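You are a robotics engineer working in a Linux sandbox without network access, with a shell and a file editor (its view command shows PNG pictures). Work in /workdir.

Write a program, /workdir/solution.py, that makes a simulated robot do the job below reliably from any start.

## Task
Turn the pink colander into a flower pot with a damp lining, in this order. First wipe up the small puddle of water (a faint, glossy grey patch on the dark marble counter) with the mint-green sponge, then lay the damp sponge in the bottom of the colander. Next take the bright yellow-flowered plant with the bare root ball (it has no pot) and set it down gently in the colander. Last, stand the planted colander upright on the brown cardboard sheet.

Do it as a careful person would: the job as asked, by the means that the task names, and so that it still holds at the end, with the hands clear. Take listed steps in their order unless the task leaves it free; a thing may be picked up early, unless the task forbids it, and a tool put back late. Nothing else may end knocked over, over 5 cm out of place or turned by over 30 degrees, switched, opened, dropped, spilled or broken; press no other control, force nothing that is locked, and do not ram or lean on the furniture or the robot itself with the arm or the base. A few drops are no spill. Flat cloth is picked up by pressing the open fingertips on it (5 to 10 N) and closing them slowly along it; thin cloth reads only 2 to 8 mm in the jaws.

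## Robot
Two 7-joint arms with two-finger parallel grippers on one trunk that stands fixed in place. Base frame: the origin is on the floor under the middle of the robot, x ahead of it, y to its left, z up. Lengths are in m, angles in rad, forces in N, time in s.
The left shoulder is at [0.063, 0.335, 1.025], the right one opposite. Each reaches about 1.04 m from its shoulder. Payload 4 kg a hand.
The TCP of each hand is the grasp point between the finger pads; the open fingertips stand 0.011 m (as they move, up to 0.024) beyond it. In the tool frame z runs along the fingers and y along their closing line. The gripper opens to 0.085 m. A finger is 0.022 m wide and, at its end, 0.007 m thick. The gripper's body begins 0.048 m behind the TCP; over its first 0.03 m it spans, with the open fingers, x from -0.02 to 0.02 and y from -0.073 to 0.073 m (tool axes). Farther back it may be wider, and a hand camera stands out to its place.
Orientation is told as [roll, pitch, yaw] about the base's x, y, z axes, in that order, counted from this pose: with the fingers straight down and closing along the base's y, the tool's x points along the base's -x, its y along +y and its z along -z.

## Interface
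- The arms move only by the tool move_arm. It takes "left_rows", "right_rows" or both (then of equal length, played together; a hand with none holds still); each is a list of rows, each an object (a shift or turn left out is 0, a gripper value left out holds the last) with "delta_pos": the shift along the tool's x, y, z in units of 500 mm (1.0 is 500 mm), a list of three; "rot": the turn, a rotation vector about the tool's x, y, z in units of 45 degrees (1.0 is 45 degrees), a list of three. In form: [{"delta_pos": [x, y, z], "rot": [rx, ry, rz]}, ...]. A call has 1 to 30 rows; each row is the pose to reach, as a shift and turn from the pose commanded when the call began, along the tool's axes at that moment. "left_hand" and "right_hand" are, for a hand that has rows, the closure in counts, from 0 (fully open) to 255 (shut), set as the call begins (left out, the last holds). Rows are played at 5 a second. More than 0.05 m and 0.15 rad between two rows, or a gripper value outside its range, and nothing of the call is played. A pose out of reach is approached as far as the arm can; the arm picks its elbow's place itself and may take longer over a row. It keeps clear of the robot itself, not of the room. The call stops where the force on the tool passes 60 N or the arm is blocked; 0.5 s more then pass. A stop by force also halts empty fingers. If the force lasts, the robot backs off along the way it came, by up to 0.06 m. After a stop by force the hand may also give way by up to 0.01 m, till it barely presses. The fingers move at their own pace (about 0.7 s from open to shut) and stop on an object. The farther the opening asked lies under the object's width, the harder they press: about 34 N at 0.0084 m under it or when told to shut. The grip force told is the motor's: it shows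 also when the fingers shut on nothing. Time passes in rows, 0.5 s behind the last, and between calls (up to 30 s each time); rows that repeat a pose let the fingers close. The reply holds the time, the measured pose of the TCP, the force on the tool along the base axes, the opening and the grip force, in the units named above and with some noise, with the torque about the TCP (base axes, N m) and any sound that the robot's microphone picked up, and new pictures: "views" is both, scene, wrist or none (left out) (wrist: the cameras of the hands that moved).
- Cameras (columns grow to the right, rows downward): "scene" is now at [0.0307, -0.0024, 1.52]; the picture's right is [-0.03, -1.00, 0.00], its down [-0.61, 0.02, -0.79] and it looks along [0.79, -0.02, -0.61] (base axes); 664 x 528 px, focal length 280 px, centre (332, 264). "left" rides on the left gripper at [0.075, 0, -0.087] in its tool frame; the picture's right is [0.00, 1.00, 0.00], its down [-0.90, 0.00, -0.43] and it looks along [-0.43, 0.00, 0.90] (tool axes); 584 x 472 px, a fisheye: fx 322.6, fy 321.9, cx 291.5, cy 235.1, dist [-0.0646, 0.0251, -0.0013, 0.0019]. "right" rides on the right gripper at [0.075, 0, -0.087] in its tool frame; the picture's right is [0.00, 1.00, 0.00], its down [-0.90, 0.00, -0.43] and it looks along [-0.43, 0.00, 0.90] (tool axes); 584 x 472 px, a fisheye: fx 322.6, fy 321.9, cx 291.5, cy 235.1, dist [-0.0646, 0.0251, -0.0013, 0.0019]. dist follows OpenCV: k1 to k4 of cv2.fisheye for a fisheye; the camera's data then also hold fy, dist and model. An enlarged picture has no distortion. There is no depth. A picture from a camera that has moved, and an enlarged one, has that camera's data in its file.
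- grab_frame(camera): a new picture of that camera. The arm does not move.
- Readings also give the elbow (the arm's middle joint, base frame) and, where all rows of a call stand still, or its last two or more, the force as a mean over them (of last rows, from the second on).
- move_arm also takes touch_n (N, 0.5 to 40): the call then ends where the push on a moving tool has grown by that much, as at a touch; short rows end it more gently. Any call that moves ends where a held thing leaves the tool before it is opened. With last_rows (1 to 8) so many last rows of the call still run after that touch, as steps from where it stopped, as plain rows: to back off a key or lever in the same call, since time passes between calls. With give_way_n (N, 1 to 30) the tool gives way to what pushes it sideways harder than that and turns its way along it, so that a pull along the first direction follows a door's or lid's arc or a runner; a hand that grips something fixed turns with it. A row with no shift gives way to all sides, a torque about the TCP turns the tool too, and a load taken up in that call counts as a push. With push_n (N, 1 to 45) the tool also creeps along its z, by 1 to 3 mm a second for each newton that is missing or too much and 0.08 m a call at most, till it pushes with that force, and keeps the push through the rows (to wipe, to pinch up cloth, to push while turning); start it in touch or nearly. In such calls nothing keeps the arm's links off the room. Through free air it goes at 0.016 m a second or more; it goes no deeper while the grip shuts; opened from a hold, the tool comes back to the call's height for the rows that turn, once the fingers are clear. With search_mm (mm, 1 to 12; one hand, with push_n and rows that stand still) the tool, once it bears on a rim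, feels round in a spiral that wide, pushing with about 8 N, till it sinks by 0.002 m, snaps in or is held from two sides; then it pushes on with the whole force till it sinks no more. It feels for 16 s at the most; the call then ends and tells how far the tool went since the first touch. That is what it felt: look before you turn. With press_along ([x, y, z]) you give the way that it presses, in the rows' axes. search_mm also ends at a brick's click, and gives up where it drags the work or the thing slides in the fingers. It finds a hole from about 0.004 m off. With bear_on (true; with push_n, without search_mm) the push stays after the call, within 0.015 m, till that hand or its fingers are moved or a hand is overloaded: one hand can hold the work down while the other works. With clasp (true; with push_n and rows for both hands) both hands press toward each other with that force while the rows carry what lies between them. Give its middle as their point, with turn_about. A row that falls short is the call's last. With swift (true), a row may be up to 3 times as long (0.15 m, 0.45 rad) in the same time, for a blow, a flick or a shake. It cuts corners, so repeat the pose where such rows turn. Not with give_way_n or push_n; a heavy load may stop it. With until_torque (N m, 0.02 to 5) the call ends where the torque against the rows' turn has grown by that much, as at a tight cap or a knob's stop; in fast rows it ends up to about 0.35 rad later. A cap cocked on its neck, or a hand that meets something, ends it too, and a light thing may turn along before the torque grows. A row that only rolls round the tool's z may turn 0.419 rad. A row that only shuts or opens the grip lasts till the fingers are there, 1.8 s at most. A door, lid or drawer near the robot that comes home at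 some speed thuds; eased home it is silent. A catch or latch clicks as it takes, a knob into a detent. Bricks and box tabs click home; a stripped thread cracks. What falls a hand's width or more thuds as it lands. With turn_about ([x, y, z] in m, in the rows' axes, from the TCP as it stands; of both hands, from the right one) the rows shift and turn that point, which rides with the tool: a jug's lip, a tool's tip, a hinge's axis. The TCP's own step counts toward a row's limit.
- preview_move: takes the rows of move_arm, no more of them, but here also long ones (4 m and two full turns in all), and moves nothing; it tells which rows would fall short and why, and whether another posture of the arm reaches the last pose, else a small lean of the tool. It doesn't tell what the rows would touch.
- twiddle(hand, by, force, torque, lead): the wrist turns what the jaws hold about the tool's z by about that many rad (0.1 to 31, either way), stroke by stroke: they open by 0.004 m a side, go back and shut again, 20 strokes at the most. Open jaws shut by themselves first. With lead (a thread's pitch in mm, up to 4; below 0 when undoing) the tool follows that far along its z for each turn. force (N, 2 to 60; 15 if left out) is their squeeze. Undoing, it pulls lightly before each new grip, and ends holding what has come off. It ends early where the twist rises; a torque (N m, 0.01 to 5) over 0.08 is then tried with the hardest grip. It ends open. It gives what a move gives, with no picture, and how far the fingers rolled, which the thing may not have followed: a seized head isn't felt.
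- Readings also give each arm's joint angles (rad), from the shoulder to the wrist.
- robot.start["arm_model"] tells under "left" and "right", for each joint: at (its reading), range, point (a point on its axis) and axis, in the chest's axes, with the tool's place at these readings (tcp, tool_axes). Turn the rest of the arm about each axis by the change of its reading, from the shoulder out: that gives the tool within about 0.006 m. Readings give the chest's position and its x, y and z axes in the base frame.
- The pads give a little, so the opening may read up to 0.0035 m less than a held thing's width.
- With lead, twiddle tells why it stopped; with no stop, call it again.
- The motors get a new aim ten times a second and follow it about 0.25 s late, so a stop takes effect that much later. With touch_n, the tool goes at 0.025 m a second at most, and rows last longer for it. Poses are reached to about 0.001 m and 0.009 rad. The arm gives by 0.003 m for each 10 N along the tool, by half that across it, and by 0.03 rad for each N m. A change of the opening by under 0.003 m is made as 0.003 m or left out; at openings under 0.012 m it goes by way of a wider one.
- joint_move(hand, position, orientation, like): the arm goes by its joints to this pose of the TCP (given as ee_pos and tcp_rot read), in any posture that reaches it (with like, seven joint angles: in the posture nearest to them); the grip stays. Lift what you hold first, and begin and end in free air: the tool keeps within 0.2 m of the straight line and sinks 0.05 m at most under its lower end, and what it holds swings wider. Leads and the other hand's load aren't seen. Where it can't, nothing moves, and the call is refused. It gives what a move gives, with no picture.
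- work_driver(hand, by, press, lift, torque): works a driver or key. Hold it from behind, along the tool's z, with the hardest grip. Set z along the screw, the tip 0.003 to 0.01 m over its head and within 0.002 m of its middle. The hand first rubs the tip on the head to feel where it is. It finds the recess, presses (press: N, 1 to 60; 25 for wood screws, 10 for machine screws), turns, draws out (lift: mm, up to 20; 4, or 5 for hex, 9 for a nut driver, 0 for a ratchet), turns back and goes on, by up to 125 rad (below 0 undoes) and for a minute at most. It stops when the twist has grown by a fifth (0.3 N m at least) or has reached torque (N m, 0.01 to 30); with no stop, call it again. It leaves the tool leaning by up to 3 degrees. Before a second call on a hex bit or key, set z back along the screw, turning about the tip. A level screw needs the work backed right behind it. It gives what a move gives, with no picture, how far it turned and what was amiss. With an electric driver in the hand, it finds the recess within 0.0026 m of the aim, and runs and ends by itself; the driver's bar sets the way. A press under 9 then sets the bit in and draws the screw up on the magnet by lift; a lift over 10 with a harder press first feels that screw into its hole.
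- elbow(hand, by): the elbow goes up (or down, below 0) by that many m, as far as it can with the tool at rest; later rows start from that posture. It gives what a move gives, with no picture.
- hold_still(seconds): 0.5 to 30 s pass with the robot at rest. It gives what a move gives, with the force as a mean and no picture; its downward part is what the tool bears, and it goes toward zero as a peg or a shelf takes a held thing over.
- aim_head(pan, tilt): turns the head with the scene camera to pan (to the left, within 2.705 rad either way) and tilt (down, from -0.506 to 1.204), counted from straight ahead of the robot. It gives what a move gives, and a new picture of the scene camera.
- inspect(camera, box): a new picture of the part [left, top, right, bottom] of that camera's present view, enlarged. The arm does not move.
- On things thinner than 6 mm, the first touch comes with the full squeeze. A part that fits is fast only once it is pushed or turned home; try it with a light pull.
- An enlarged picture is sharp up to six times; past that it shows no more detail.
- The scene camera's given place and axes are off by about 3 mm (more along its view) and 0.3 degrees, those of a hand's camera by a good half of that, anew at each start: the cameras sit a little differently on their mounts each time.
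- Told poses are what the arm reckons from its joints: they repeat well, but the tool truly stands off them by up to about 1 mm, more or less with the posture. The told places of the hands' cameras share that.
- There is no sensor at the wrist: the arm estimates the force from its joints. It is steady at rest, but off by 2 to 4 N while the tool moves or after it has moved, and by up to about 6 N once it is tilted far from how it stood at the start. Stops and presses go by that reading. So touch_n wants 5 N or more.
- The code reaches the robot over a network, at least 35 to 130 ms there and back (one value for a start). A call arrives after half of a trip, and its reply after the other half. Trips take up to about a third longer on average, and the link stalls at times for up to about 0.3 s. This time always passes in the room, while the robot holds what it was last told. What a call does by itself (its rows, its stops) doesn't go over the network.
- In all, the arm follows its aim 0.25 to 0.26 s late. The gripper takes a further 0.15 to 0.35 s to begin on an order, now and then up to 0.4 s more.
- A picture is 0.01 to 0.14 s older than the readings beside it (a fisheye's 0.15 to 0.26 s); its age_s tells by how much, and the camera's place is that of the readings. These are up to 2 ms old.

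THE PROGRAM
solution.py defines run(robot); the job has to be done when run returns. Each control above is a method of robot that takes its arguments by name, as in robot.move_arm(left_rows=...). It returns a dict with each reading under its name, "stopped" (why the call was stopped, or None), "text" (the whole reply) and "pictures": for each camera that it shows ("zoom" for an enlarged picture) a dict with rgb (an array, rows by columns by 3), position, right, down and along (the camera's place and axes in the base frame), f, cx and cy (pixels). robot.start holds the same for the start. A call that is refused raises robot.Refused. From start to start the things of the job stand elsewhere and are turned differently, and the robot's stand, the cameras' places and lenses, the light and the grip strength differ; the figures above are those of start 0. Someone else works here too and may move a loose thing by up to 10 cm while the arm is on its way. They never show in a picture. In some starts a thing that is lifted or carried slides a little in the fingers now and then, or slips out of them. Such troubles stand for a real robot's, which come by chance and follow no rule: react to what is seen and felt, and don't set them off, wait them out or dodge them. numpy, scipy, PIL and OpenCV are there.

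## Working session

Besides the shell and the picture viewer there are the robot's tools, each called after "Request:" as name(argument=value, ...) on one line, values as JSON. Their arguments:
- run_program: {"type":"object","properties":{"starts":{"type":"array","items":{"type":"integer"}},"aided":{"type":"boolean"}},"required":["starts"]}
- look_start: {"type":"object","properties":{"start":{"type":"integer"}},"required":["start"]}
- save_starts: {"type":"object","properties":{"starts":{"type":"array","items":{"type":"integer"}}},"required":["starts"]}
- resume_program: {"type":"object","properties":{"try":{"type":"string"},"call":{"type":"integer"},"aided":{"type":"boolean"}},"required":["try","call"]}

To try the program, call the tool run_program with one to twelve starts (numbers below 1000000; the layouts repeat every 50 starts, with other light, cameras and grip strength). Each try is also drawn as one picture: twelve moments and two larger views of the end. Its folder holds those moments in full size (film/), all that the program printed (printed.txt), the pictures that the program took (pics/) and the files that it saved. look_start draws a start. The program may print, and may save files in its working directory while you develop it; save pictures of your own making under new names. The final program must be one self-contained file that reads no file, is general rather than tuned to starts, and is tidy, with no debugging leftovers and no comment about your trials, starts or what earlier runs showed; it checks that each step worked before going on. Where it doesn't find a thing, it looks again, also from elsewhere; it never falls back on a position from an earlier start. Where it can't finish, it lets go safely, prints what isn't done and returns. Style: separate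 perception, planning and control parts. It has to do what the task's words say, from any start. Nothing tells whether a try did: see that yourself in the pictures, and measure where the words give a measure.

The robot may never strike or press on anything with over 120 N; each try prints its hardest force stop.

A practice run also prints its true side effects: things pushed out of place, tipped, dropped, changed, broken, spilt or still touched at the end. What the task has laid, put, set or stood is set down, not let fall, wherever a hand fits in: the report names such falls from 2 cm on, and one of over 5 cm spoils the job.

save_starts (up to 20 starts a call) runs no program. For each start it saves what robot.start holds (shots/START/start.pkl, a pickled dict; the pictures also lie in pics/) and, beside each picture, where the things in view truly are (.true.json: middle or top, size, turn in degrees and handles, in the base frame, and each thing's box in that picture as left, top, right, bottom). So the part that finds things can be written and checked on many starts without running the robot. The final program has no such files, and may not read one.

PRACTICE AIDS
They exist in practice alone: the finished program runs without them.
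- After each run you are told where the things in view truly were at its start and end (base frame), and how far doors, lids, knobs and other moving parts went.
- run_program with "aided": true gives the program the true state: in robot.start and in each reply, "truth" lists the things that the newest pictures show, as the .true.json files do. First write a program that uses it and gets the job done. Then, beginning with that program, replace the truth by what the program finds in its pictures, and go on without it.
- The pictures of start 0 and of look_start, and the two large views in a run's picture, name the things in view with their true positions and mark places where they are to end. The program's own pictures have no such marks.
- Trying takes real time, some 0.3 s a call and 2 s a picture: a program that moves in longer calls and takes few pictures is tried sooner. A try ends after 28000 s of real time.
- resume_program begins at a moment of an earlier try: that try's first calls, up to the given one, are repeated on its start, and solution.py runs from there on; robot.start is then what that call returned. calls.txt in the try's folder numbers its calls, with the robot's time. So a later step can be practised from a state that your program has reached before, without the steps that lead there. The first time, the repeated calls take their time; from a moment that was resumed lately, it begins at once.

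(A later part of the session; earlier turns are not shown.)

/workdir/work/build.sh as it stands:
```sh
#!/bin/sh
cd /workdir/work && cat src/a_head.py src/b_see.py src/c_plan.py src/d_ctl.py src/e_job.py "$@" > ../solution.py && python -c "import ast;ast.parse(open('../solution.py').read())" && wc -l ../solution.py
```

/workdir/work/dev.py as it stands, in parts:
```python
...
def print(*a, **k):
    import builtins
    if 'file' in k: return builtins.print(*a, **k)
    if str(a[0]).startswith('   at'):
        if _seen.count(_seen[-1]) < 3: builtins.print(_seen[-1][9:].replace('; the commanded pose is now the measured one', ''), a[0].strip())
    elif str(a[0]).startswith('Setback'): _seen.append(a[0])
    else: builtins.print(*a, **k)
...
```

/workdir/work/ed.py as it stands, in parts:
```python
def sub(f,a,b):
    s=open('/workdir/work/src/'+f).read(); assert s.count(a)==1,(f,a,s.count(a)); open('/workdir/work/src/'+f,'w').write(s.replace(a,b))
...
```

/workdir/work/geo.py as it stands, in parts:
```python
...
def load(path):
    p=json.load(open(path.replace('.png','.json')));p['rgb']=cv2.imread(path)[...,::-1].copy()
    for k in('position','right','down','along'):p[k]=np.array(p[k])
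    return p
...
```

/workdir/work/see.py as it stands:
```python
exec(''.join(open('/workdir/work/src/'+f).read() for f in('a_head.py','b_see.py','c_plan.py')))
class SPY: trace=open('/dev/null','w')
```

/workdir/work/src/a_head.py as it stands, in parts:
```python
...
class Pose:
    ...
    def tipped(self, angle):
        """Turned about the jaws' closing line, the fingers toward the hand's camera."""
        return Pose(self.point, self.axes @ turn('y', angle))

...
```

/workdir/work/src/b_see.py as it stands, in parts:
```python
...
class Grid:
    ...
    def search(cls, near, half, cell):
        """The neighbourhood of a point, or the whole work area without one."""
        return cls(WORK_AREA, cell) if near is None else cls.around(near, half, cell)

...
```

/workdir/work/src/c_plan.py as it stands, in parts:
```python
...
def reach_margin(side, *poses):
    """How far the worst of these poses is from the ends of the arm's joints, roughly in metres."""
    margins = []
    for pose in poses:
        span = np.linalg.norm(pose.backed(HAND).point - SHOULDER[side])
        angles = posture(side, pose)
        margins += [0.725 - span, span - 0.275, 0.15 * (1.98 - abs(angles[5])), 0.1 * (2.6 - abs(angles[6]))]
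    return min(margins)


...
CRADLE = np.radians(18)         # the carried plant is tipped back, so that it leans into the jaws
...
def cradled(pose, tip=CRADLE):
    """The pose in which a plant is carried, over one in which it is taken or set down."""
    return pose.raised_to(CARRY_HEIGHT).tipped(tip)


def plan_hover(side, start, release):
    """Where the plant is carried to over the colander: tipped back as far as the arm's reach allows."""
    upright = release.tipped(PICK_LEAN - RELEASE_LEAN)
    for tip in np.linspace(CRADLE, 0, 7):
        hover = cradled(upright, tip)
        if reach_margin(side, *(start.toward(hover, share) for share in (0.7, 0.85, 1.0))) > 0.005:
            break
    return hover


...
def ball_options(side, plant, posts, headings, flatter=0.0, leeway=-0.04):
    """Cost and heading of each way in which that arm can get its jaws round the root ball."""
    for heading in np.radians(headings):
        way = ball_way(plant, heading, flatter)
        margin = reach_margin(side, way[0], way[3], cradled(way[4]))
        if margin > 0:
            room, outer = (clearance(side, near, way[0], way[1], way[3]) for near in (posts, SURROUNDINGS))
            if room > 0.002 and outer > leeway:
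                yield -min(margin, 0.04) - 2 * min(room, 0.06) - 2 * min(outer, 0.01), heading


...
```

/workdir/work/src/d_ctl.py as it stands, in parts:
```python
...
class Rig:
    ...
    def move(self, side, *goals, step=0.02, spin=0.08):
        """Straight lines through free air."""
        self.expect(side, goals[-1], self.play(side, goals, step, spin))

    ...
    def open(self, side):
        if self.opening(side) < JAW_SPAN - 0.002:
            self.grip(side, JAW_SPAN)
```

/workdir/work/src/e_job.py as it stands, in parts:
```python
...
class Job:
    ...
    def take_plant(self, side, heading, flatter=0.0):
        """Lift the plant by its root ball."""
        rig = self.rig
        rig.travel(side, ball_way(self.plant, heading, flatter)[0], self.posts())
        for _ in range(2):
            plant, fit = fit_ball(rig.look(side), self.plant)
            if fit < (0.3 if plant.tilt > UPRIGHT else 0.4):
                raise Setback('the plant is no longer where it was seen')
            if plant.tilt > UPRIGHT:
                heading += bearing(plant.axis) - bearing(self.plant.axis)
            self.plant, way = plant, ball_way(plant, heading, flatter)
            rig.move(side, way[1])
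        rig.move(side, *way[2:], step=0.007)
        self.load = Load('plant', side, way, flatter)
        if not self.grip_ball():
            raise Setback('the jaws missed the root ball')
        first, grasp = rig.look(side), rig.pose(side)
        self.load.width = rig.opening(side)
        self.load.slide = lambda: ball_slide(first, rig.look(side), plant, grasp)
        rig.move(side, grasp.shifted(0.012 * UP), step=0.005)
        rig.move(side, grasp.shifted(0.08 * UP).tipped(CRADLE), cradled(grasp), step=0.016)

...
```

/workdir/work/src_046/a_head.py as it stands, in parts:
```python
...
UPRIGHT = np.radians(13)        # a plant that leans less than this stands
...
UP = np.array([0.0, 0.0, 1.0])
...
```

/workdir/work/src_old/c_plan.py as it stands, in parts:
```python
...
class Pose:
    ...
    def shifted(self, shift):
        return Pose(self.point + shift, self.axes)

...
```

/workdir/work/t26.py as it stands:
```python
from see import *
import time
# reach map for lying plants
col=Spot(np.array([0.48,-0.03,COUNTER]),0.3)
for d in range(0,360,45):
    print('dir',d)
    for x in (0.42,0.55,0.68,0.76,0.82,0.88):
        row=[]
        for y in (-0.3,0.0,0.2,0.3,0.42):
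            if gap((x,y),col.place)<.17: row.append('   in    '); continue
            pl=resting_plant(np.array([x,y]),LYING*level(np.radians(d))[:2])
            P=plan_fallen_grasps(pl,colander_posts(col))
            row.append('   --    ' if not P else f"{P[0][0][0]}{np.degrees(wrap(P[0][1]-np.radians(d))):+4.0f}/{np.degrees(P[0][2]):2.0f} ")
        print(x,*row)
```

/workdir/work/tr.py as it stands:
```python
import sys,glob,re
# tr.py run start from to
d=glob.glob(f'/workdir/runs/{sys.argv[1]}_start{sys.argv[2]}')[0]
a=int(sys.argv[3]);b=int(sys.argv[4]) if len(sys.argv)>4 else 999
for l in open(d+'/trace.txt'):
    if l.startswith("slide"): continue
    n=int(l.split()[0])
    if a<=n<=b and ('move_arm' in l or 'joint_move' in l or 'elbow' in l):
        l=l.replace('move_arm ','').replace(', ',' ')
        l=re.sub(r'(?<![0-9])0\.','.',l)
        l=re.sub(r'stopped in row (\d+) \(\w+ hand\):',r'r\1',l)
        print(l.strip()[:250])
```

```bash
cd /workdir/work; python - <<'E'
import pickle,glob
s=pickle.load(open(sorted(glob.glob('/workdir/shots/*/start.pkl'))[0],'rb'))
m=s['arm_model']['left']; print(type(m), list(m)[:12])
for k,v in m.items():
    if isinstance(v,dict): print(k,v.get('range'),v.get('at'))
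    elif isinstance(v,list) and isinstance(v[0],dict): print([j['range'] for j in v])
E
```

```text
<class 'dict'> ['at', 'range', 'point', 'axis', 'slides', 'tcp', 'tool_axes']
```

```bash
cd /workdir/work; python - <<'E'
import pickle,glob
s=pickle.load(open(sorted(glob.glob('/workdir/shots/*/start.pkl'))[0],'rb'))
for h in('left','right'): print(s['arm_model'][h]['range'])
E
```

```text
[[-3.05433, 3.05433], [-2.19911, 2.19911], [-3.05433, 3.05433], [0.03491, 2.53073], [-3.05433, 3.05433], [-2.04204, 2.04204], [-3.05433, 3.05433]]
[[-3.05433, 3.05433], [-2.19911, 2.19911], [-3.05433, 3.05433], [0.03491, 2.53073], [-3.05433, 3.05433], [-2.04204, 2.04204], [-3.05433, 3.05433]]
```

```bash
cd /workdir/work; cat > /tmp/e.py <<'E'
from ed import *
sub('c_plan.py','0.1 * (2.6 - abs(angles[6]))','0.1 * (2.92 - abs(angles[6]))')
sub('c_plan.py','def plan_hover(','''def lift_way(plant, grasp):
    """The hand's way up with the plant. One that stood is tipped back as it rises."""
    if plant.tilt > UPRIGHT:
        return [grasp.shifted(0.13 * UP)]
    return [grasp.shifted(0.08 * UP).tipped(CRADLE), cradled(grasp)]


def plan_hover(''')
sub('c_plan.py','way[0], way[3], cradled(way[4]))','way[0], way[3], lift_way(plant, way[4])[-1])')
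sub('e_job.py','rig.move(side, grasp.shifted(0.08 * UP).tipped(CRADLE), cradled(grasp), step=0.016)','rig.move(side, *lift_way(plant, grasp), step=0.016)')
E
PYTHONPATH=. python /tmp/e.py; sed -i 's/range(0,360,45)/(0,135,150,165,180,195,210,225)/' t26.py; time python t26.py
```

```text
dir 0
0.42 r  +0/ 0     in     l  +0/ 0  l  +0/ 0  l  +0/ 0 
0.55 r  +0/ 0     in     l  -5/ 0  l  +0/ 0  l  +0/ 0 
0.68 r  +0/20  l -40/10  l  +0/20  l  +0/20  l  +0/20 
0.76 r  +0/27  l -15/34  l  +0/34  l  +0/27  l  +0/34 
0.82    --     l -40/34  l -25/34     --     l +25/34 
0.88    --        --        --        --        --    
dir 135
0.42 r  +0/ 0     in     l  +0/ 0  l  +0/ 0  l  -5/ 0 
0.55 r  +0/ 0     in     l  +0/ 0  l  +0/ 0  l  -5/ 0 
0.68 r  +0/ 0     --     l  +0/ 0  l  +0/ 0  l  -5/ 0 
0.76 r -15/ 0  r -25/ 0  l -10/ 0  l -15/ 0  l -15/ 0 
0.82 r -25/ 0  r -35/ 0  l -30/ 0  l -25/ 0  l -25/ 0 
0.88 r -35/ 0     --        --     l -35/ 0  l -35/ 0 
dir 150
0.42 r  +0/ 0     in     r -10/ 0  l  +0/ 0  l  +0/ 0 
0.55 r  +0/ 0     in     l  +0/ 0  l  +0/ 0  l  +0/ 0 
0.68 r  +0/ 0     --     l  +0/ 0  l  +0/ 0  l  +0/ 0 
0.76 r -10/ 0  r -25/ 0  l -15/ 0  l -10/ 0  l -10/ 0 
0.82 r -25/ 0  r -35/ 0  l -35/ 0  l -30/ 0  l -25/ 0 
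0.88    --        --        --        --     l -40/ 0 
dir 165
0.42 r  +0/ 0     in     r  -5/ 0  l  +0/ 0  l  +0/ 0 
0.55 r  +0/ 0     in     l +30/ 0  l  +0/ 0  l  +0/ 0 
0.68 r  +0/ 0     --     l +40/ 0  l  +0/ 0  l  +0/ 0 
0.76 r -10/ 0  r -25/ 0     --        --     l -10/ 0 
0.82    --     r -40/ 0     --        --     l -35/ 0 
0.88    --        --        --        --        --    
dir 180
0.42 r +10/ 0     in     l  +0/ 0  l -10/ 0  l  +0/ 0 
0.55 r +15/ 0     in     l  +0/ 0  l -15/ 0  l  +5/ 0 
0.68 r +40/ 0     --     l  +0/ 0  l -40/ 0  l +15/ 0 
0.76    --     l +35/ 0     --        --        --    
0.82    --        --        --        --        --    
0.88    --        --        --        --        --    
dir 195
0.42 r  -0/ 0     in     l  -0/ 0  l  -0/ 0  l -25/ 0 
0.55 r  -0/ 0     in     l  -0/ 0  l  -0/ 0  l -15/ 0 
0.68 r  -0/ 0     --     l  -0/ 0  l  -0/ 0  l -35/ 0 
0.76    --     l +25/ 0  l +10/ 0  l +10/ 0     --    
0.82    --     l +40/ 0  l +35/ 0     --        --    
0.88    --        --        --        --        --    
dir 210
0.42 r  +0/ 0     in     l  +0/ 0  l  +0/ 0  l  +0/ 0 
0.55 r  +0/ 0     in     l  +0/ 0  l  +0/ 0  l  +0/ 0 
0.68 r  +0/ 0     --     l  +0/ 0  l  +0/ 0  l  +0/ 0 
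0.76 r +10/ 0  l +25/ 0  l +20/ 0  l +10/ 0  l +10/ 0 
0.82 r +30/ 0  l +35/ 0  l +25/ 0  l +25/ 0  l +30/ 0 
0.88    --        --     l +40/ 0     --        --    
dir 225
0.42 r  +0/ 0     in     l  +0/ 0  l  +0/ 0  l  +0/ 0 
0.55 r  +0/ 0     in     l  +0/ 0  l  +0/ 0  l  +0/ 0 
0.68 r  +0/ 0     --     l  +0/ 0  l  +0/ 0  l  +0/ 0 
0.76 r +15/ 0  l +25/ 0  l +20/ 0  l +15/ 0  l +10/ 0 
0.82 r +25/ 0  l +35/ 0  l +25/ 0  l +25/ 0  l +25/ 0 
0.88 r +35/ 0     --     l +35/ 0  l +35/ 0     --    
real	1m2.799s
user	1m2.182s
sys	0m0.051s
```

```bash
cd /workdir/work; ./build.sh dev.py; python -m pyflakes ../solution.py 2>&1 | head; python t20.py 1 | cut -c1-150
```

```text
1610 ../solution.py
python3.13: No module named pyflakes
046_start20/pics [0.669, 0.475, 0.955] t81 est 81 err [ 10. -12.   4.]  1.41 [0.62  0.415 1.105 0.893] | 6.1s
046_start25/pics [0.583, 0.424, 0.966] t81 est 82 err [ 11. -13.  -8.]  1.41 [0.523 0.382 1.331 0.54 ] | 6.2s
046_start26/pics [0.455, 0.397, 1.018] t37 est 32 err [ 13. -16.   5.]  1.25 [0.444 0.348 0.319 0.449] | 1.7s
046_start26/pics [0.613, 0.375, 0.956] t81 est 82 err [ 12. -16.   2.]  1.46 [0.558 0.321 1.255 0.7  ] | 5.8s
046_start26/pics [0.889, 0.24, 0.961] t81 est 81 err [  6. -13.  -1.]  1.22 [0.82  0.21  1.386 0.299] | 4.8s
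```

Request:
run_program(starts=[3,10,11,12,14,17,20,25,26,21,29,7], aided=true)

```text
start 3: the program ran to its end; ended at 373 s after 181 calls; force stops 0; side effects: none; picture: runs/050_start3/film.png
truly, at the start (base frame, m): mint sponge middle [0.5, -0.32, 0.922]; colander middle [0.469, -0.054, 0.976], turned -88.0 degrees; yellow kalanchoe middle [0.429, 0.388, 1.023], turned -101.0 degrees; spray card top [0.825, 0.074, 0.913], turned 9.0 degrees
truly, at the end (base frame, m): mint sponge middle [0.826, 0.084, 0.961]; colander middle [0.825, 0.081, 0.98], turned -105.0 degrees; yellow kalanchoe middle [0.84, 0.07, 1.083], turned -118.0 degrees; spray card top [0.825, 0.074, 0.913], turned 9.0 degrees; rain boot middle [0.23, -0.9, 1.096], turned -70.0 degrees; lid middle [0.46, -0.75, 1.087], turned 90.0 degrees; spray paint can middle [0.46, -0.75, 0.998], turned 90.0 degrees; cream kalanchoe middle [0.501, 0.748, 1.032], turned 90.0 degrees; nursery pot middle [0.514, 0.635, 0.958], turned 90.0 degrees; nursery pot middle [0.514, 0.746, 0.958], turned 90.0 degrees
truly, parts that move: left wall cupboard door turns from 0 (shut) to 108 (open) degrees: 0 at the start, 0 to 0 on the way, 0 at the end; plant mister trigger turns from 0 (shut) to 20 (open) degrees: -0 at the start, -0 to -0 on the way, -0 at the end
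The job is done.
steps wipe line pot stand fetch stand
END min[0.826, 0.084, 0.961] tNone col[0.825, 0.081, 0.98] t0 yel[0.84, 0.07, 1.083] t6

start 10: the program ran to its end; ended at 258 s after 128 calls; force stops 0; side effects: none; picture: runs/050_start10/film.png
truly, at the start (base frame, m): mint sponge middle [0.5, -0.37, 0.922]; colander middle [0.478, 0.005, 0.976], turned 77.0 degrees; yellow kalanchoe middle [0.572, 0.413, 1.023], turned 158.0 degrees; spray card top [0.871, 0.134, 0.913], turned 98.0 degrees
truly, at the end (base frame, m): mint sponge middle [0.873, 0.13, 0.96]; colander middle [0.875, 0.132, 0.98], turned 75.0 degrees; yellow kalanchoe middle [0.876, 0.118, 1.083], turned 174.0 degrees; spray card top [0.871, 0.134, 0.913], turned 98.0 degrees; lid middle [0.46, -0.8, 1.087], turned 90.0 degrees; rain boot middle [0.23, -0.95, 1.096], turned -70.0 degrees; spray paint can middle [0.46, -0.8, 0.998], turned 90.0 degrees; cream kalanchoe middle [0.501, 0.698, 1.032], turned 90.0 degrees; nursery pot middle [0.514, 0.696, 0.958], turned 90.0 degrees
truly, parts that move: plant mister trigger turns from 0 (shut) to 20 (open) degrees: -0 at the start, -0 to -0 on the way, -0 at the end; kitchen scale tare button slides from 0 (shut) to 2 (open) mm: -0 at the start, -0 to -0 on the way, -0 at the end
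The job is done.
steps wipe line pot stand
END min[0.873, 0.13, 0.96] tNone col[0.875, 0.132, 0.98] t0 yel[0.876, 0.118, 1.083] t2

start 11: the program ran to its end; ended at 626 s after 309 calls; force stops 0; side effects: none; picture: runs/050_start11/film.png
truly, at the start (base frame, m): mint sponge middle [0.45, -0.32, 0.922]; colander middle [0.419, 0.065, 0.976], turned 91.0 degrees; yellow kalanchoe middle [0.414, 0.423, 1.023], turned 68.0 degrees; spray card top [0.808, 0.089, 0.913], turned 1.0 degrees
truly, at the end (base frame, m): mint sponge middle [0.799, 0.101, 0.96]; colander middle [0.799, 0.1, 0.98], turned 84.0 degrees; yellow kalanchoe middle [0.792, 0.113, 1.084], turned 30.0 degrees; spray card top [0.808, 0.089, 0.913], turned 1.0 degrees; lid middle [0.41, -0.75, 1.087], turned 90.0 degrees; rain boot middle [0.18, -0.9, 1.096], turned -70.0 degrees; spray paint can middle [0.41, -0.75, 0.998], turned 90.0 degrees; cream kalanchoe middle [0.451, 0.748, 1.032], turned 90.0 degrees; nursery pot middle [0.464, 0.635, 0.958], turned 90.0 degrees; nursery pot middle [0.464, 0.746, 0.958], turned 90.0 degrees; orange mini rose middle [0.453, 0.868, 1.043], turned 90.0 degrees; leopard print shoe middle [0.46, -0.61, 0.931], turned 65.0 degrees; nursery pot middle [0.464, 0.857, 0.958], turned 90.0 degrees
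truly, parts that move: left wall cupboard door turns from 0 (shut) to 108 (open) degrees: 0 at the start, 0 to 0 on the way, 0 at the end; plant mister trigger turns from 0 (shut) to 20 (open) degrees: -0 at the start, -0 to -0 on the way, -0 at the end
the plant has slid in the jaws. at 79 pot.check_plant
the plant has slid in the jaws. at 118 pot.check_plant
stopped in row 20 (right hand): the held thing left the tool. at 160 pot
The job is done.
steps wipe line pot retreat pot retreat pot retreat raise_plant line pot stand
END min[0.799, 0.101, 0.96] tNone col[0.799, 0.1, 0.98] t0 yel[0.792, 0.113, 1.084] t1

start 12: the program ran to its end; ended at 581 s after 274 calls; force stops 0; side effects: none; picture: runs/050_start12/film.png
truly, at the start (base frame, m): mint sponge middle [0.45, -0.37, 0.922]; colander middle [0.428, 0.026, 0.976], turned 77.0 degrees; yellow kalanchoe middle [0.507, 0.42, 1.023], turned -108.0 degrees; spray card top [0.805, 0.102, 0.913], turned 91.0 degrees
truly, at the end (base frame, m): mint sponge middle [0.801, 0.105, 0.961]; colander middle [0.8, 0.105, 0.98], turned 77.0 degrees; yellow kalanchoe middle [0.818, 0.105, 1.084], turned -87.0 degrees; spray card top [0.805, 0.102, 0.913], turned 91.0 degrees; lid middle [0.41, -0.8, 1.087], turned 90.0 degrees; rain boot middle [0.18, -0.95, 1.096], turned -70.0 degrees; spray paint can middle [0.41, -0.8, 0.998], turned 90.0 degrees; cream kalanchoe middle [0.451, 0.698, 1.032], turned 90.0 degrees; nursery pot middle [0.464, 0.696, 0.958], turned 90.0 degrees; nursery pot middle [0.464, 0.585, 0.958], turned 90.0 degrees; nursery pot middle [0.464, 0.807, 0.958], turned 90.0 degrees; leopard print shoe middle [0.46, -0.66, 0.931], turned 65.0 degrees; flower box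 middle [0.525, 0.696, 0.979], turned 90.0 degrees
truly, parts that move: plant mister trigger turns from 0 (shut) to 20 (open) degrees: -0 at the start, -0 to -0 on the way, -0 at the end; kitchen scale tare button slides from 0 (shut) to 2 (open) mm: -0 at the start, -0 to -0 on the way, -0 at the end
the plant has slid in the jaws. at 74 pot.check_plant
the plant has slid in the jaws. at 110 pot.check_plant
The job is done.
steps wipe line pot retreat pot retreat pot retreat pot retreat pot stand
END min[0.801, 0.105, 0.961] tNone col[0.8, 0.105, 0.98] t0 yel[0.818, 0.105, 1.084] t3

start 14: the program ran to its end; ended at 925 s after 429 calls; force stops 0; side effects: none; picture: runs/050_start14/film.png
truly, at the start (base frame, m): mint sponge middle [0.5, -0.32, 0.922]; colander middle [0.487, -0.079, 0.976], turned 85.0 degrees; yellow kalanchoe middle [0.409, 0.478, 1.023], turned -165.0 degrees; spray card top [0.835, 0.145, 0.913], turned -77.0 degrees
truly, at the end (base frame, m): mint sponge middle [0.842, 0.147, 0.961]; colander middle [0.843, 0.143, 0.98], turned 71.0 degrees; yellow kalanchoe middle [0.863, 0.134, 1.083], turned -100.0 degrees; spray card top [0.835, 0.145, 0.913], turned -76.0 degrees; rain boot middle [0.23, -0.9, 1.096], turned -70.0 degrees; lid middle [0.46, -0.75, 1.087], turned 90.0 degrees; spray paint can middle [0.46, -0.75, 0.998], turned 90.0 degrees; cream kalanchoe middle [0.501, 0.748, 1.032], turned 90.0 degrees; nursery pot middle [0.514, 0.635, 0.958], turned 90.0 degrees; nursery pot middle [0.514, 0.746, 0.958], turned 90.0 degrees
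truly, parts that move: plant mister trigger turns from 0 (shut) to 20 (open) degrees: -0 at the start, -0 to -0 on the way, -0 at the end; kitchen scale tare button slides from 0 (shut) to 2 (open) mm: -0 at the start, -0 to -0 on the way, -0 at the end; left wall cupboard door turns from 0 (shut) to 108 (open) degrees: 0 at the start, 0 to 0 on the way, 0 at the end
the plant has slid in the jaws. at 73 pot.check_plant
the plant has slid in the jaws. at 107 pot.check_plant
The job is done.
steps wipe line pot retreat pot retreat pot stand fetch raise_plant line pot retreat pot retreat pot stand
END min[0.842, 0.147, 0.961] tNone col[0.843, 0.143, 0.98] t0 yel[0.863, 0.134, 1.083] t7

start 17: the program ran to its end; ended at 248 s after 125 calls; force stops 0; side effects: none; picture: runs/050_start17/film.png
truly, at the start (base frame, m): mint sponge middle [0.5, -0.37, 0.922]; colander middle [0.508, -0.095, 0.976], turned 166.0 degrees; yellow kalanchoe middle [0.615, 0.206, 1.023], turned 153.0 degrees; spray card top [0.888, -0.088, 0.913], turned -93.0 degrees
truly, at the end (base frame, m): mint sponge middle [0.899, -0.085, 0.961]; colander middle [0.897, -0.086, 0.98], turned 134.0 degrees; yellow kalanchoe middle [0.891, -0.102, 1.082], turned 155.0 degrees; spray card top [0.888, -0.088, 0.913], turned -93.0 degrees; lid middle [0.46, -0.8, 1.087], turned 90.0 degrees; rain boot middle [0.23, -0.95, 1.096], turned -70.0 degrees; spray paint can middle [0.46, -0.8, 0.998], turned 90.0 degrees; cream kalanchoe middle [0.501, 0.698, 1.032], turned 90.0 degrees; nursery pot middle [0.514, 0.696, 0.958], turned 90.0 degrees
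truly, parts that move: right wall cupboard door turns from 0 (shut) to 108 (open) degrees: 0 at the start, 0 to 0 on the way, 0 at the end; left wall cupboard door turns from 0 (shut) to 108 (open) degrees: 0 at the start, 0 to 0 on the way, 0 at the end
The job is done.
steps wipe line pot stand
END min[0.899, -0.085, 0.961] tNone col[0.897, -0.086, 0.98] t0 yel[0.891, -0.102, 1.082] t6

start 20: the program ran to its end; ended at 251 s after 124 calls; force stops 0; side effects: none; picture: runs/050_start20/film.png
truly, at the start (base frame, m): mint sponge middle [0.5, -0.32, 0.922]; colander middle [0.477, 0.022, 0.976], turned 170.0 degrees; yellow kalanchoe middle [0.61, 0.364, 1.023], turned -145.0 degrees; spray card top [0.876, 0.121, 0.913], turned -84.0 degrees
truly, at the end (base frame, m): mint sponge middle [0.871, 0.128, 0.961]; colander middle [0.875, 0.127, 0.98], turned -149.0 degrees; yellow kalanchoe middle [0.895, 0.131, 1.082], turned -79.0 degrees; spray card top [0.876, 0.121, 0.913], turned -84.0 degrees; rain boot middle [0.23, -0.9, 1.096], turned -70.0 degrees; lid middle [0.46, -0.75, 1.087], turned 90.0 degrees; spray paint can middle [0.46, -0.75, 0.998], turned 90.0 degrees; cream kalanchoe middle [0.501, 0.748, 1.032], turned 90.0 degrees; nursery pot middle [0.514, 0.635, 0.958], turned 90.0 degrees; nursery pot middle [0.514, 0.746, 0.958], turned 90.0 degrees
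truly, parts that move: kitchen scale tare button slides from 0 (shut) to 2 (open) mm: -0 at the start, -0 to -0 on the way, -0 at the end; left wall cupboard door turns from 0 (shut) to 108 (open) degrees: 0 at the start, 0 to 0 on the way, 0 at the end
The job is done.
steps wipe line pot stand
END min[0.871, 0.128, 0.961] tNone col[0.875, 0.127, 0.98] t0 yel[0.895, 0.131, 1.082] t7

start 25: the program ran to its end; ended at 249 s after 128 calls; force stops 0; side effects: none; picture: runs/050_start25/film.png
truly, at the start (base frame, m): mint sponge middle [0.45, -0.37, 0.922]; colander middle [0.402, -0.074, 0.976], turned 94.0 degrees; yellow kalanchoe middle [0.501, 0.379, 1.023], turned 42.0 degrees; spray card top [0.811, 0.11, 0.913], turned 77.0 degrees
truly, at the end (base frame, m): mint sponge middle [0.802, 0.108, 0.961]; colander middle [0.803, 0.109, 0.98], turned 95.0 degrees; yellow kalanchoe middle [0.787, 0.116, 1.083], turned 80.0 degrees; spray card top [0.811, 0.11, 0.913], turned 77.0 degrees; lid middle [0.41, -0.8, 1.087], turned 90.0 degrees; rain boot middle [0.18, -0.95, 1.096], turned -70.0 degrees; spray paint can middle [0.41, -0.8, 0.998], turned 90.0 degrees; cream kalanchoe middle [0.451, 0.698, 1.032], turned 90.0 degrees; orange mini rose middle [0.453, 0.818, 1.043], turned 90.0 degrees; nursery pot middle [0.464, 0.696, 0.958], turned 90.0 degrees; nursery pot middle [0.464, 0.585, 0.958], turned 90.0 degrees; nursery pot middle [0.464, 0.807, 0.958], turned 90.0 degrees; leopard print shoe middle [0.46, -0.66, 0.931], turned 65.0 degrees; flower box middle [0.525, 0.696, 0.979], turned 90.0 degrees
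truly, parts that move: plant mister trigger turns from 0 (shut) to 20 (open) degrees: -0 at the start, -0 to -0 on the way, -0 at the end
The job is done.
steps wipe line pot stand
END min[0.802, 0.108, 0.961] tNone col[0.803, 0.109, 0.98] t0 yel[0.787, 0.116, 1.083] t4

start 26: the program ran to its end; ended at 870 s after 413 calls; force stops 0; side effects: none; picture: runs/050_start26/film.png
truly, at the start (base frame, m): mint sponge middle [0.45, -0.42, 0.922]; colander middle [0.455, -0.087, 0.976], turned 26.0 degrees; yellow kalanchoe middle [0.43, 0.361, 1.023], turned 41.0 degrees; spray card top [0.823, -0.08, 0.913], turned 90.0 degrees
truly, at the end (base frame, m): mint sponge middle [0.836, -0.082, 0.96]; colander middle [0.838, -0.081, 0.98], turned 25.0 degrees; yellow kalanchoe middle [0.828, -0.067, 1.084], turned 44.0 degrees; spray card top [0.823, -0.08, 0.913], turned 90.0 degrees; lid middle [0.41, -0.85, 1.087], turned 90.0 degrees; rain boot middle [0.18, -1.0, 1.096], turned -70.0 degrees; cream kalanchoe middle [0.451, 0.648, 1.032], turned 90.0 degrees; spray paint can middle [0.41, -0.85, 0.998], turned 90.0 degrees; orange mini rose middle [0.453, 0.768, 1.043], turned 90.0 degrees; nursery pot middle [0.464, 0.646, 0.958], turned 90.0 degrees; nursery pot middle [0.464, 0.757, 0.958], turned 90.0 degrees; leopard print shoe middle [0.46, -0.71, 0.931], turned 65.0 degrees; nursery pot middle [0.464, 0.535, 0.958], turned 90.0 degrees; flower box middle [0.525, 0.646, 0.979], turned 90.0 degrees
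truly, parts that move: plant mister trigger turns from 0 (shut) to 20 (open) degrees: -0 at the start, -0 to -0 on the way, -0 at the end; kitchen scale tare button slides from 0 (shut) to 2 (open) mm: -0 at the start, -0 to -0 on the way, -0 at the end; left wall cupboard door turns from 0 (shut) to 108 (open) degrees: 0 at the start, 0 to 0 on the way, 0 at the end
the plant has slid in the jaws. at 78 pot.check_plant
the plant has slid in the jaws. at 114 pot.check_plant
The job is done.
steps wipe line pot retreat pot retreat pot retreat pot raise_plant raise_plant line pot retreat pot stand
END min[0.836, -0.082, 0.96] tNone col[0.838, -0.081, 0.98] t0 yel[0.828, -0.067, 1.084] t2

start 21: the program ran to its end; ended at 254 s after 127 calls; force stops 0; side effects: none; picture: runs/050_start21/film.png
truly, at the start (base frame, m): mint sponge middle [0.5, -0.37, 0.922]; colander middle [0.476, 0.017, 0.976], turned 15.0 degrees; yellow kalanchoe middle [0.419, 0.415, 1.023], turned 110.0 degrees; spray card top [0.875, -0.003, 0.913], turned -82.0 degrees
truly, at the end (base frame, m): mint sponge middle [0.871, -0.01, 0.962]; colander middle [0.869, -0.001, 0.98], turned 23.0 degrees; yellow kalanchoe middle [0.846, 0.004, 1.082], turned 117.0 degrees; spray card top [0.875, -0.003, 0.913], turned -82.0 degrees; lid middle [0.46, -0.8, 1.087], turned 90.0 degrees; rain boot middle [0.23, -0.95, 1.096], turned -70.0 degrees; spray paint can middle [0.46, -0.8, 0.998], turned 90.0 degrees; cream kalanchoe middle [0.501, 0.698, 1.032], turned 90.0 degrees; nursery pot middle [0.514, 0.696, 0.958], turned 90.0 degrees
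truly, parts that move: plant mister trigger turns from 0 (shut) to 20 (open) degrees: -0 at the start, -0 to -0 on the way, -0 at the end
The job is done.
steps wipe line pot stand
END min[0.871, -0.01, 0.962] tNone col[0.869, -0.001, 0.98] t0 yel[0.846, 0.004, 1.082] t10

start 29: the program ran to its end; ended at 246 s after 127 calls; force stops 0; side effects: none; picture: runs/050_start29/film.png
truly, at the start (base frame, m): mint sponge middle [0.45, -0.42, 0.922]; colander middle [0.42, -0.087, 0.976], turned -75.0 degrees; yellow kalanchoe middle [0.496, 0.354, 1.023], turned -97.0 degrees; spray card top [0.776, -0.049, 0.913], turned -78.0 degrees
truly, at the end (base frame, m): mint sponge middle [0.77, -0.046, 0.961]; colander middle [0.772, -0.045, 0.98], turned -77.0 degrees; yellow kalanchoe middle [0.792, -0.041, 1.083], turned -73.0 degrees; spray card top [0.776, -0.049, 0.913], turned -78.0 degrees; lid middle [0.41, -0.85, 1.087], turned 90.0 degrees; rain boot middle [0.18, -1.0, 1.096], turned -70.0 degrees; cream kalanchoe middle [0.451, 0.648, 1.032], turned 90.0 degrees; spray paint can middle [0.41, -0.85, 0.998], turned 90.0 degrees; nursery pot middle [0.464, 0.646, 0.958], turned 90.0 degrees; leopard print shoe middle [0.46, -0.71, 0.931], turned 65.0 degrees; nursery pot middle [0.464, 0.535, 0.958], turned 90.0 degrees; flower box middle [0.525, 0.646, 0.979], turned 90.0 degrees
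The job is done.
steps wipe line pot stand
END min[0.77, -0.046, 0.961] tNone col[0.772, -0.045, 0.98] t0 yel[0.792, -0.041, 1.083] t4

start 7: the program ran to its end; ended at 253 s after 127 calls; force stops 0; side effects: none; picture: runs/050_start7/film.png
truly, at the start (base frame, m): mint sponge middle [0.5, -0.42, 0.922]; colander middle [0.466, -0.1, 0.976], turned 79.0 degrees; yellow kalanchoe middle [0.419, 0.289, 1.023], turned 53.0 degrees; spray card top [0.851, 0.051, 0.913], turned 75.0 degrees
truly, at the end (base frame, m): mint sponge middle [0.862, 0.052, 0.961]; colander middle [0.865, 0.053, 0.98], turned 79.0 degrees; yellow kalanchoe middle [0.852, 0.062, 1.084], turned 64.0 degrees; spray card top [0.851, 0.051, 0.913], turned 75.0 degrees; lid middle [0.46, -0.85, 1.087], turned 90.0 degrees; rain boot middle [0.23, -1.0, 1.096], turned -70.0 degrees; spray paint can middle [0.46, -0.85, 0.998], turned 90.0 degrees; cream kalanchoe middle [0.501, 0.648, 1.032], turned 90.0 degrees; orange mini rose middle [0.503, 0.768, 1.043], turned 90.0 degrees; nursery pot middle [0.514, 0.646, 0.958], turned 90.0 degrees
truly, parts that move: plant mister trigger turns from 0 (shut) to 20 (open) degrees: -0 at the start, -0 to -0 on the way, -0 at the end; kitchen scale tare button slides from 0 (shut) to 2 (open) mm: -0 at the start, -0 to -0 on the way, -0 at the end
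The job is done.
steps wipe line pot stand
END min[0.862, 0.052, 0.961] tNone col[0.865, 0.053, 0.98] t0 yel[0.852, 0.062, 1.084] t0
```

```bash
cd /workdir/work; cat > t28.py <<'E'
import sys,glob,re
# per run: slides at release, tilt through release, estimated tilts
for q in sys.argv[1].split(','):
  for d in sorted(glob.glob(f'/workdir/runs/{q}*')):
    print(d[14:]); L=open(d+'/trace.txt').read().split('\n'); out=[]; last=None; lt=None; ptag=None
    for l in L:
        m=re.search(r'ye\[.*?\] \S+ t(\d+)',l)
        if m: lt=m.group(1)
        if l.startswith('slide plant'):
            v=[float(x) for x in re.findall(r'-?\d+\.\d*(?:e-?\d+)?',l)]
            out.append(f'[est {57.3*(v[3]**2+v[4]**2)**.5:.0f}/{lt} s{v[0]}]')
        elif l.startswith('slide ['): out.append('sl'+' '.join(l[6:].split(']')[0].replace('[','(').split())+')')
        elif l and l[0].isdigit():
            tag=l.split()[2].split('.')[0]
            if tag in('pot','stand','fetch','raise_plant','retreat','line') and tag!=ptag: out.append('\n  '+l.split()[0]+tag); ptag=tag
            if 'hold_still' in l: out.append(f'REL t{lt}')
    print(*out)
E
python t28.py 050
```

```text
050_start10

  38line [est 2/0 s1.55] 
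  59pot sl( 0.1 -0.4 0.3) sl(-0. -0. 0.) sl(-0.1 -0.7 0.9) REL t9 [est 4/3 s1.51] 
  102stand [est 4/2 s1.38]
050_start11

  37line [est 2/0 s1.19] 
  58pot sl(-0.1 -0.1 0.2) sl(-0.1 -0. -0.1) sl( 1.9 -6.1 11.9) 
  80retreat sl( 2.3 -6.6 11.9) [est 2/0 s1.14] 
  101pot sl(-0.3 -0.3 0.6) sl( 1.2 -4.3 6.8) 
  119retreat sl(-16.2 -8.7 19.3) [est 3/0 s1.14] 
  141pot sl(-0. -0. -0.) sl( 6. -2.5 0.3) 
  161retreat [est 59/54 s1.55] 
  177raise_plant sl(-10.7 -7.7 15.1) [est 6/0 s1.46] 
  214line [est 4/0 s1.47] 
  246pot sl(-0. -0. 0.) sl(-0. 0.1 -0.2) sl(-0. -0. 0.1) REL t1 [est 0/2 s1.32] 
  286stand [est 5/1 s1.37]
050_start12

  38line [est 1/0 s1.38] 
  59pot sl( 4.4 -1.6 0.7) sl(-11.2 -5.7 20.2) 
  75retreat sl(-11.3 -5.4 20.1) [est 2/0 s1.39] 
  97pot sl(-3.9 -2.3 20.2) 
  111retreat sl(-3.8 -2.5 20.2) [est 1/0 s1.38] 
  132pot sl( 3.9 -2.5 0.6) sl(-13.9 -3. 15.8) 
  148retreat sl(-14. -3. 15.8) [est 0/0 s1.38] 
  170pot sl( 0.1 -0. -0.1) sl(-13.7 -2.6 19.5) 
  186retreat sl(-13.8 -2.7 19.7) [est 1/0 s1.39] 
  208pot sl(-0.1 -0.1 0.1) sl( 0. 0. -0.2) sl(-0. -0.1 0.1) REL t3 [est 2/3 s1.21] 
  251stand [est 1/3 s1.33]
050_start14

  39line [est 5/0 s1.36] 
  60pot sl(-5.2 1.6 -3.1) 
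  74retreat sl(-5.2 1.7 -3.3) [est 5/0 s1.36] 
  94pot sl(-3.7 -3.6 8.4) 
  108retreat sl(-7.2 -6. 16.4) [est 5/0 s1.37] 
  128pot sl( 0.5 0.5 -1.6) sl( 4.3 -3. 2.6) sl( 4.5 -2.4 1.5) REL t11 [est 9/10 s1.62] 
  170stand [est 44/42 s1.25] 
  195fetch [est 42/42 s1.38] 
  222raise_plant sl( 0. -0.1 0.4) [est 0/0 s1.31] 
  257line [est 1/0 s1.35] 
  289pot sl( 0. 0. -0.) sl(-18.2 3.4 -4.8) 
  305retreat sl(-18.3 3.1 -4.1) [est 1/0 s1.34] 
  327pot sl(-14.7 3.8 6.8) 
  341retreat sl(-14.5 3.2 7.2) [est 0/0 s1.31] 
  361pot sl( 0. -0. 0.) sl( 4.5 -2.9 1.1) sl( 4.5 -2.8 1.) REL t6 [est 7/6 s1.44] 
  403stand [est 9/7 s1.29]
050_start17

  37line [est 3/0 s1.43] 
  58pot sl(-0. -0.2 0.2) sl( 0. 0. -0.) sl( 0. -0. -0.) REL t5 [est 8/6 s1.52] 
  100stand [est 9/6 s1.42]
050_start20

  37line [est 4/0 s1.38] 
  58pot sl(-0.1 -0.1 0.1) sl( 0.1 -0. -0.1) sl( 0. 0.1 -0.1) REL t7 [est 8/7 s1.47] 
  101stand [est 9/7 s1.39]
050_start21

  38line [est 6/0 s1.34] 
  59pot sl(-0.1 -0.4 0.5) sl(-0. -0.2 0.3) sl(-0.1 -0.4 0.7) REL t10 [est 10/10 s1.38] 
  102stand [est 13/10 s1.34]
050_start25

  38line [est 2/0 s1.19] 
  60pot sl( 0.1 -0.1 -0.2) sl( 4.5 -0.2 -2.) sl( 4.4 -0.2 -1.8) REL t1 [est 0/4 s1.3] 
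  104stand [est 2/4 s1.5]
050_start26

  39line [est 1/0 s1.12] 
  61pot sl(-0. -0.1 0.1) sl( 6.1 -3.5 1.2) 
  79retreat sl( 8.3 -4. 1.2) [est 2/0 s1.16] 
  99pot sl( 0. -0.3 0.3) sl(-13.4 -2.7 20.5) 
  115retreat sl(-13.3 -2.7 20.4) [est 5/0 s1.16] 
  136pot sl( 0. -0.2 0.2) sl( 6.4 -3.3 -0.5) 
  152retreat sl( 6.4 -3.4 -0.2) [est 4/0 s1.16] 
  172pot sl( 0. -0. -0.1) sl( 0.1 0.2 -0.5) sl( 0. 0.1 -0.1) REL t18 [est 57/59 s1.67] 
  214raise_plant sl(16.4 2.2 20.8) [est 82/81 s1.32] sl(-0. -0.5 1.2) [est 1/0 s1.43] 
  280line [est 2/0 s1.44] 
  312pot sl(-2.9 -1. 10.1) 
  326retreat sl(-2.9 -1.2 10.2) [est 1/0 s1.43] 
  345pot sl(-0.1 0.1 -0.2) sl(-0. 0.1 -0.4) sl( 0. 0.1 -0.4) REL t2 [est 4/2 s1.41] 
  387stand [est 7/2 s1.22]
050_start29

  38line [est 1/0 s1.38] 
  60pot sl( 0.1 -0. -0.1) sl( 0.2 -0.1 -0.2) sl( 0.1 0. -0.2) REL t4 [est 6/4 s1.36] 
  102stand [est 1/4 s1.34]
050_start3

  38line [est 2/0 s1.41] 
  59pot sl( 0. -0. -0.2) sl(-0. -0.1 -0.2) sl(-0. -0.1 -0.2) REL t7 [est 8/6 s1.37] 
  102stand [est 14/6 s1.09] 
  129fetch [est 7/7 s1.4] 
  155stand [est 6/6 s1.35]
050_start7

  37line [est 3/0 s1.15] 
  58pot sl(-0.2 -0.3 0.5) sl(-0.3 -0.4 0.7) sl(-0.3 -0.3 0.6) REL t0 [est 4/0 s1.37] 
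  101stand [est 5/0 s1.31]
```

```bash
cd /workdir/work; python tr.py 050 26 186 204 | cut -c1-210; echo; python tr.py 050 21 72 92 | cut -c1-210; echo; python tr.py 050 7 72 90 | cut -c1-210
```

```text
186 383.0 pot r [.4597 -.0759 1.1294] F [.5 3.7 -1.2] w .0813 g 21.6 q [.1 .3 .2 2.4 1.3 -1.4 -.4] | co[.455 -.087 .976] 26.0 t0 ye[.439 -.085 1.196] 57.0 t18
189 389.4 pot r [.4603 -.0753 1.0359] F [-.9 3.0 -2.0] w .0813 g 21.6 q [.2 .2 .2 2.2 1.6 -.9 -.9] | co[.455 -.087 .976] 26.0 t0 ye[.455 -.052 1.102] 58.0 t12
190 391.1 pot r [.4601 -.0757 1.0239] F [.8 5.1 .3] w .0813 g 21.7 q [.2 .2 .2 2.3 1.6 -.9 -.8] | co[.455 -.087 .976] 26.0 t0 ye[.455 -.052 1.091] 57.0 t12 STOP r6 the force on the tool changed by as much as wa
192 393.8 pot r [.4601 -.076 1.0246] F [2.3 3.3 .3] w .0857 g .2 q [.2 .2 .2 2.3 1.6 -.9 -.8] | co[.455 -.087 .976] 26.0 t0 ye[.451 -.06 1.082] 56.0 t9
193 397.1 pot r [.4388 -.1178 1.0458] F [.2 4.1 -.8] w .0857 g .0 q [.2 .1 .2 2.2 1.9 -.9 -1.1] | co[.454 -.088 .976] 26.0 t0 ye[.434 -.094 1.099] 56.0 t19
194 400.1 pot r [.4393 -.1187 1.0263] F [-.5 2.0 2.6] w .0853 g .2 q [.1 .1 .2 2.2 1.8 -.9 -1.0] | co[.454 -.088 .976] 26.0 t0 ye[.435 -.096 1.082] 56.0 t18
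196 405.0 pot r [.4331 -.1313 1.0573] F [.9 3.1 .1] w .0853 g .0 q [.1 .0 .2 2.2 2.0 -.9 -1.2] | co[.455 -.087 .976] 27.0 t0 ye[.457 -.022 1.044] 32.0 t59
197 407.4 pot r [.4049 -.1873 1.106] F [.5 3.7 .4] w .0853 g .0 q [.0 -.1 .3 2.1 2.2 -1.1 -1.3] | co[.455 -.087 .976] 27.0 t0 ye[.457 -.022 1.044] 32.0 t59
199 409.6 pot r [.3962 -.206 1.2072] F [2.0 2.2 -.2] w .0853 g .1 q [-.0 -.2 .3 1.9 2.3 -1.4 -1.6] | co[.455 -.087 .976] 27.0 t0 ye[.457 -.022 1.044] 32.0 t59
200 411.5 survey.clear_hands joint_move r [.4596 -.2627 1.3523] F [1.3 3.7 1.9] w .0853 g .0 q [-.1 -.3 .3 1.8 2.1 -1.1 -1.4] |
201 415.6 survey.clear_hands joint_move r [.3936 -.6974 1.5891] F [1.0 6.1 .2] w .0853 g .0 q [-.6 -.3 .2 1.6 1.1 .1 -.7] |
202 419.7 survey.clear_hands joint_move r [.1947 -.7181 1.3727] F [1.3 3.6 -.9] w .0853 g .1 q [-1.0 -.2 .0 1.3 .2 1.3 -.2] |
203 421.3 survey.clear_hands joint_move r [.2185 -.6859 1.2802] F [.6 2.3 .4] w .0853 g .0 q [-1.0 -.1 .1 1.2 .0 1.6 -.0] |

73 140.5 pot r [.483 .0272 1.1293] F [-1.1 1.5 -1.6] w .0807 g 17.1 q [.4 .3 .0 2.4 .6 -1.2 -.3] | co[.476 .017 .976] 15.0 t0 ye[.457 .009 1.193] 105.0 t17
76 146.8 pot r [.4854 .0277 1.0358] F [.7 2.2 -1.7] w .0807 g 16.9 q [.5 .2 -.0 2.2 1.1 -.5 -.7] | co[.476 .017 .976] 15.0 t0 ye[.48 .038 1.106] 104.0 t12
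77 148.7 pot r [.4849 .0283 1.0199] F [2.1 3.1 2.6] w .0807 g 16.7 q [.5 .3 -.0 2.2 1.0 -.5 -.7] | co[.476 .017 .976] 15.0 t0 ye[.48 .04 1.09] 105.0 t13
79 152.0 pot r [.4847 .0284 1.019] F [.4 1.1 -.2] w .085 g .1 q [.5 .3 -.0 2.2 1.0 -.5 -.7] | co[.476 .017 .976] 15.0 t0 ye[.477 .042 1.085] 105.0 t15
80 155.4 pot r [.4579 -.0112 1.0405] F [-.2 .9 1.0] w .085 g .0 q [.4 .1 -.1 2.2 1.5 -.4 -1.2] | co[.473 .008 .976] 13.0 t0 ye[.451 .018 1.079] 106.0 t10
81 158.0 pot r [.4571 -.0109 1.0272] F [-.3 -.1 1.7] w .085 g .2 q [.4 .2 -.1 2.2 1.4 -.4 -1.1] | co[.473 .008 .976] 13.0 t0 ye[.452 .017 1.079] 106.0 t10 STOP r10 the force on the tool changed by as much as wa
83 162.8 pot r [.4495 -.0219 1.0524] F [2.1 1.5 1.1] w .085 g .0 q [.3 .1 -.1 2.2 1.7 -.4 -1.3] | co[.473 .008 .976] 13.0 t0 ye[.452 .017 1.079] 106.0 t10
84 165.2 pot r [.414 -.0734 1.1014] F [.5 1.0 .9] w .085 g .0 q [.3 -.1 .0 2.2 2.0 -.6 -1.6] | co[.473 .008 .976] 13.0 t0 ye[.452 .017 1.079] 106.0 t10
86 167.6 pot r [.4021 -.0903 1.2007] F [-.3 1.7 .3] w .085 g .0 q [.2 -.2 -.0 2.0 2.3 -.9 -2.0] | co[.473 .008 .976] 13.0 t0 ye[.452 .017 1.079] 106.0 t10
87 survey.clear_hands joint_move REFUSED it found no way there; nothing moved {'hand': 'right' 'position': [.32337406779131733 -.15284065713091802 1.4812437024495522] 'orientation': [1.6755839230685226 1.135657
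88 170.9 survey.clear_hands r [.3909 -.1178 1.3452] F [-.5 1.0 .2] w .085 g .0 q [.2 -.5 .0 1.9 2.3 -.7 -2.0] |
89 173.6 survey.clear_hands joint_move r [.4738 -.3533 1.5717] F [-1.3 1.0 .3] w .085 g .1 q [-.2 -.5 -.0 1.7 1.7 -.2 -1.5] |
90 176.1 survey.clear_hands joint_move r [.3526 -.6199 1.6052] F [-.5 -.6 -.4] w .085 g .0 q [-.5 -.4 .0 1.6 1.1 .4 -1.0] |
91 181.0 survey.clear_hands joint_move r [.2187 -.6867 1.2803] F [1.0 .6 .9] w .085 g .1 q [-1.1 -.0 .0 1.2 .0 1.6 .0] |

73 141.1 pot r [.4719 -.0896 1.1292] F [-.6 -.4 -4.6] w .0815 g 20.0 q [.1 .3 .3 2.4 1.3 -1.4 -.5] | co[.466 -.1 .976] 78.0 t0 ye[.451 -.096 1.197] 63.0 t16
76 147.9 pot r [.4711 -.0897 1.0364] F [1.2 -.2 -4.7] w .0815 g 20.1 q [.2 .2 .2 2.2 1.6 -.9 -.9] | co[.466 -.1 .976] 78.0 t0 ye[.466 -.068 1.104] 64.0 t12
77 149.9 pot r [.4714 -.0899 1.0225] F [-1.5 1.2 -2.1] w .0815 g 20.5 q [.2 .2 .2 2.3 1.6 -.9 -.8] | co[.466 -.1 .976] 78.0 t0 ye[.467 -.067 1.089] 63.0 t13 STOP r6 the force on the tool changed by as much as w
79 152.8 pot r [.4709 -.09 1.0228] F [.3 -.2 -.1] w .0851 g .7 q [.2 .2 .2 2.3 1.6 -.9 -.8] | co[.466 -.1 .976] 78.0 t0 ye[.461 -.075 1.082] 62.0 t8
80 156.2 pot r [.4476 -.1315 1.044] F [-.4 .2 -3.0] w .0851 g .1 q [.2 .1 .3 2.2 1.9 -.9 -1.1] | co[.464 -.104 .976] 78.0 t0 ye[.452 -.095 1.08] 63.0 t0
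81 157.9 pot r [.4483 -.1316 1.0413] F [-1.4 -.9 .0] w .0851 g .1 q [.2 .1 .3 2.2 1.9 -.9 -1.1] | co[.464 -.104 .976] 78.0 t0 ye[.452 -.094 1.079] 63.0 t0 STOP r6 the force on the tool changed by as much as was
83 161.7 pot r [.4401 -.1437 1.0549] F [-.8 .6 -2.4] w .0851 g .1 q [.2 .0 .3 2.2 1.9 -.9 -1.1] | co[.464 -.104 .976] 78.0 t0 ye[.452 -.095 1.08] 63.0 t0
84 164.0 pot r [.4106 -.1982 1.1049] F [-1.1 1.6 -2.3] w .0851 g .0 q [.1 -.1 .4 2.1 2.2 -1.1 -1.3] | co[.464 -.104 .976] 78.0 t0 ye[.452 -.095 1.08] 63.0 t0
86 166.4 pot r [.4009 -.2161 1.2051] F [.4 1.8 -3.8] w .0851 g .0 q [.0 -.2 .4 1.9 2.3 -1.3 -1.6] | co[.464 -.104 .976] 78.0 t0 ye[.452 -.095 1.08] 63.0 t0
87 168.3 survey.clear_hands joint_move r [.46 -.2772 1.3537] F [-1.4 -.4 -3.3] w .0851 g .0 q [-.1 -.3 .3 1.8 2.1 -1.0 -1.4] |
88 172.5 survey.clear_hands joint_move r [.3836 -.7027 1.5873] F [-.8 -1.3 .6] w .0851 g .0 q [-.6 -.3 .2 1.6 1.1 .1 -.7] |
89 176.6 survey.clear_hands joint_move r [.1931 -.7173 1.3719] F [.1 .4 2.6] w .0851 g .1 q [-1.0 -.2 .0 1.3 .2 1.3 -.2] |
90 178.1 survey.clear_hands joint_move r [.2193 -.6862 1.2804] F [.0 .3 .7] w .0851 g .1 q [-1.0 -.1 .1 1.2 .0 1.6 -.0] |
```

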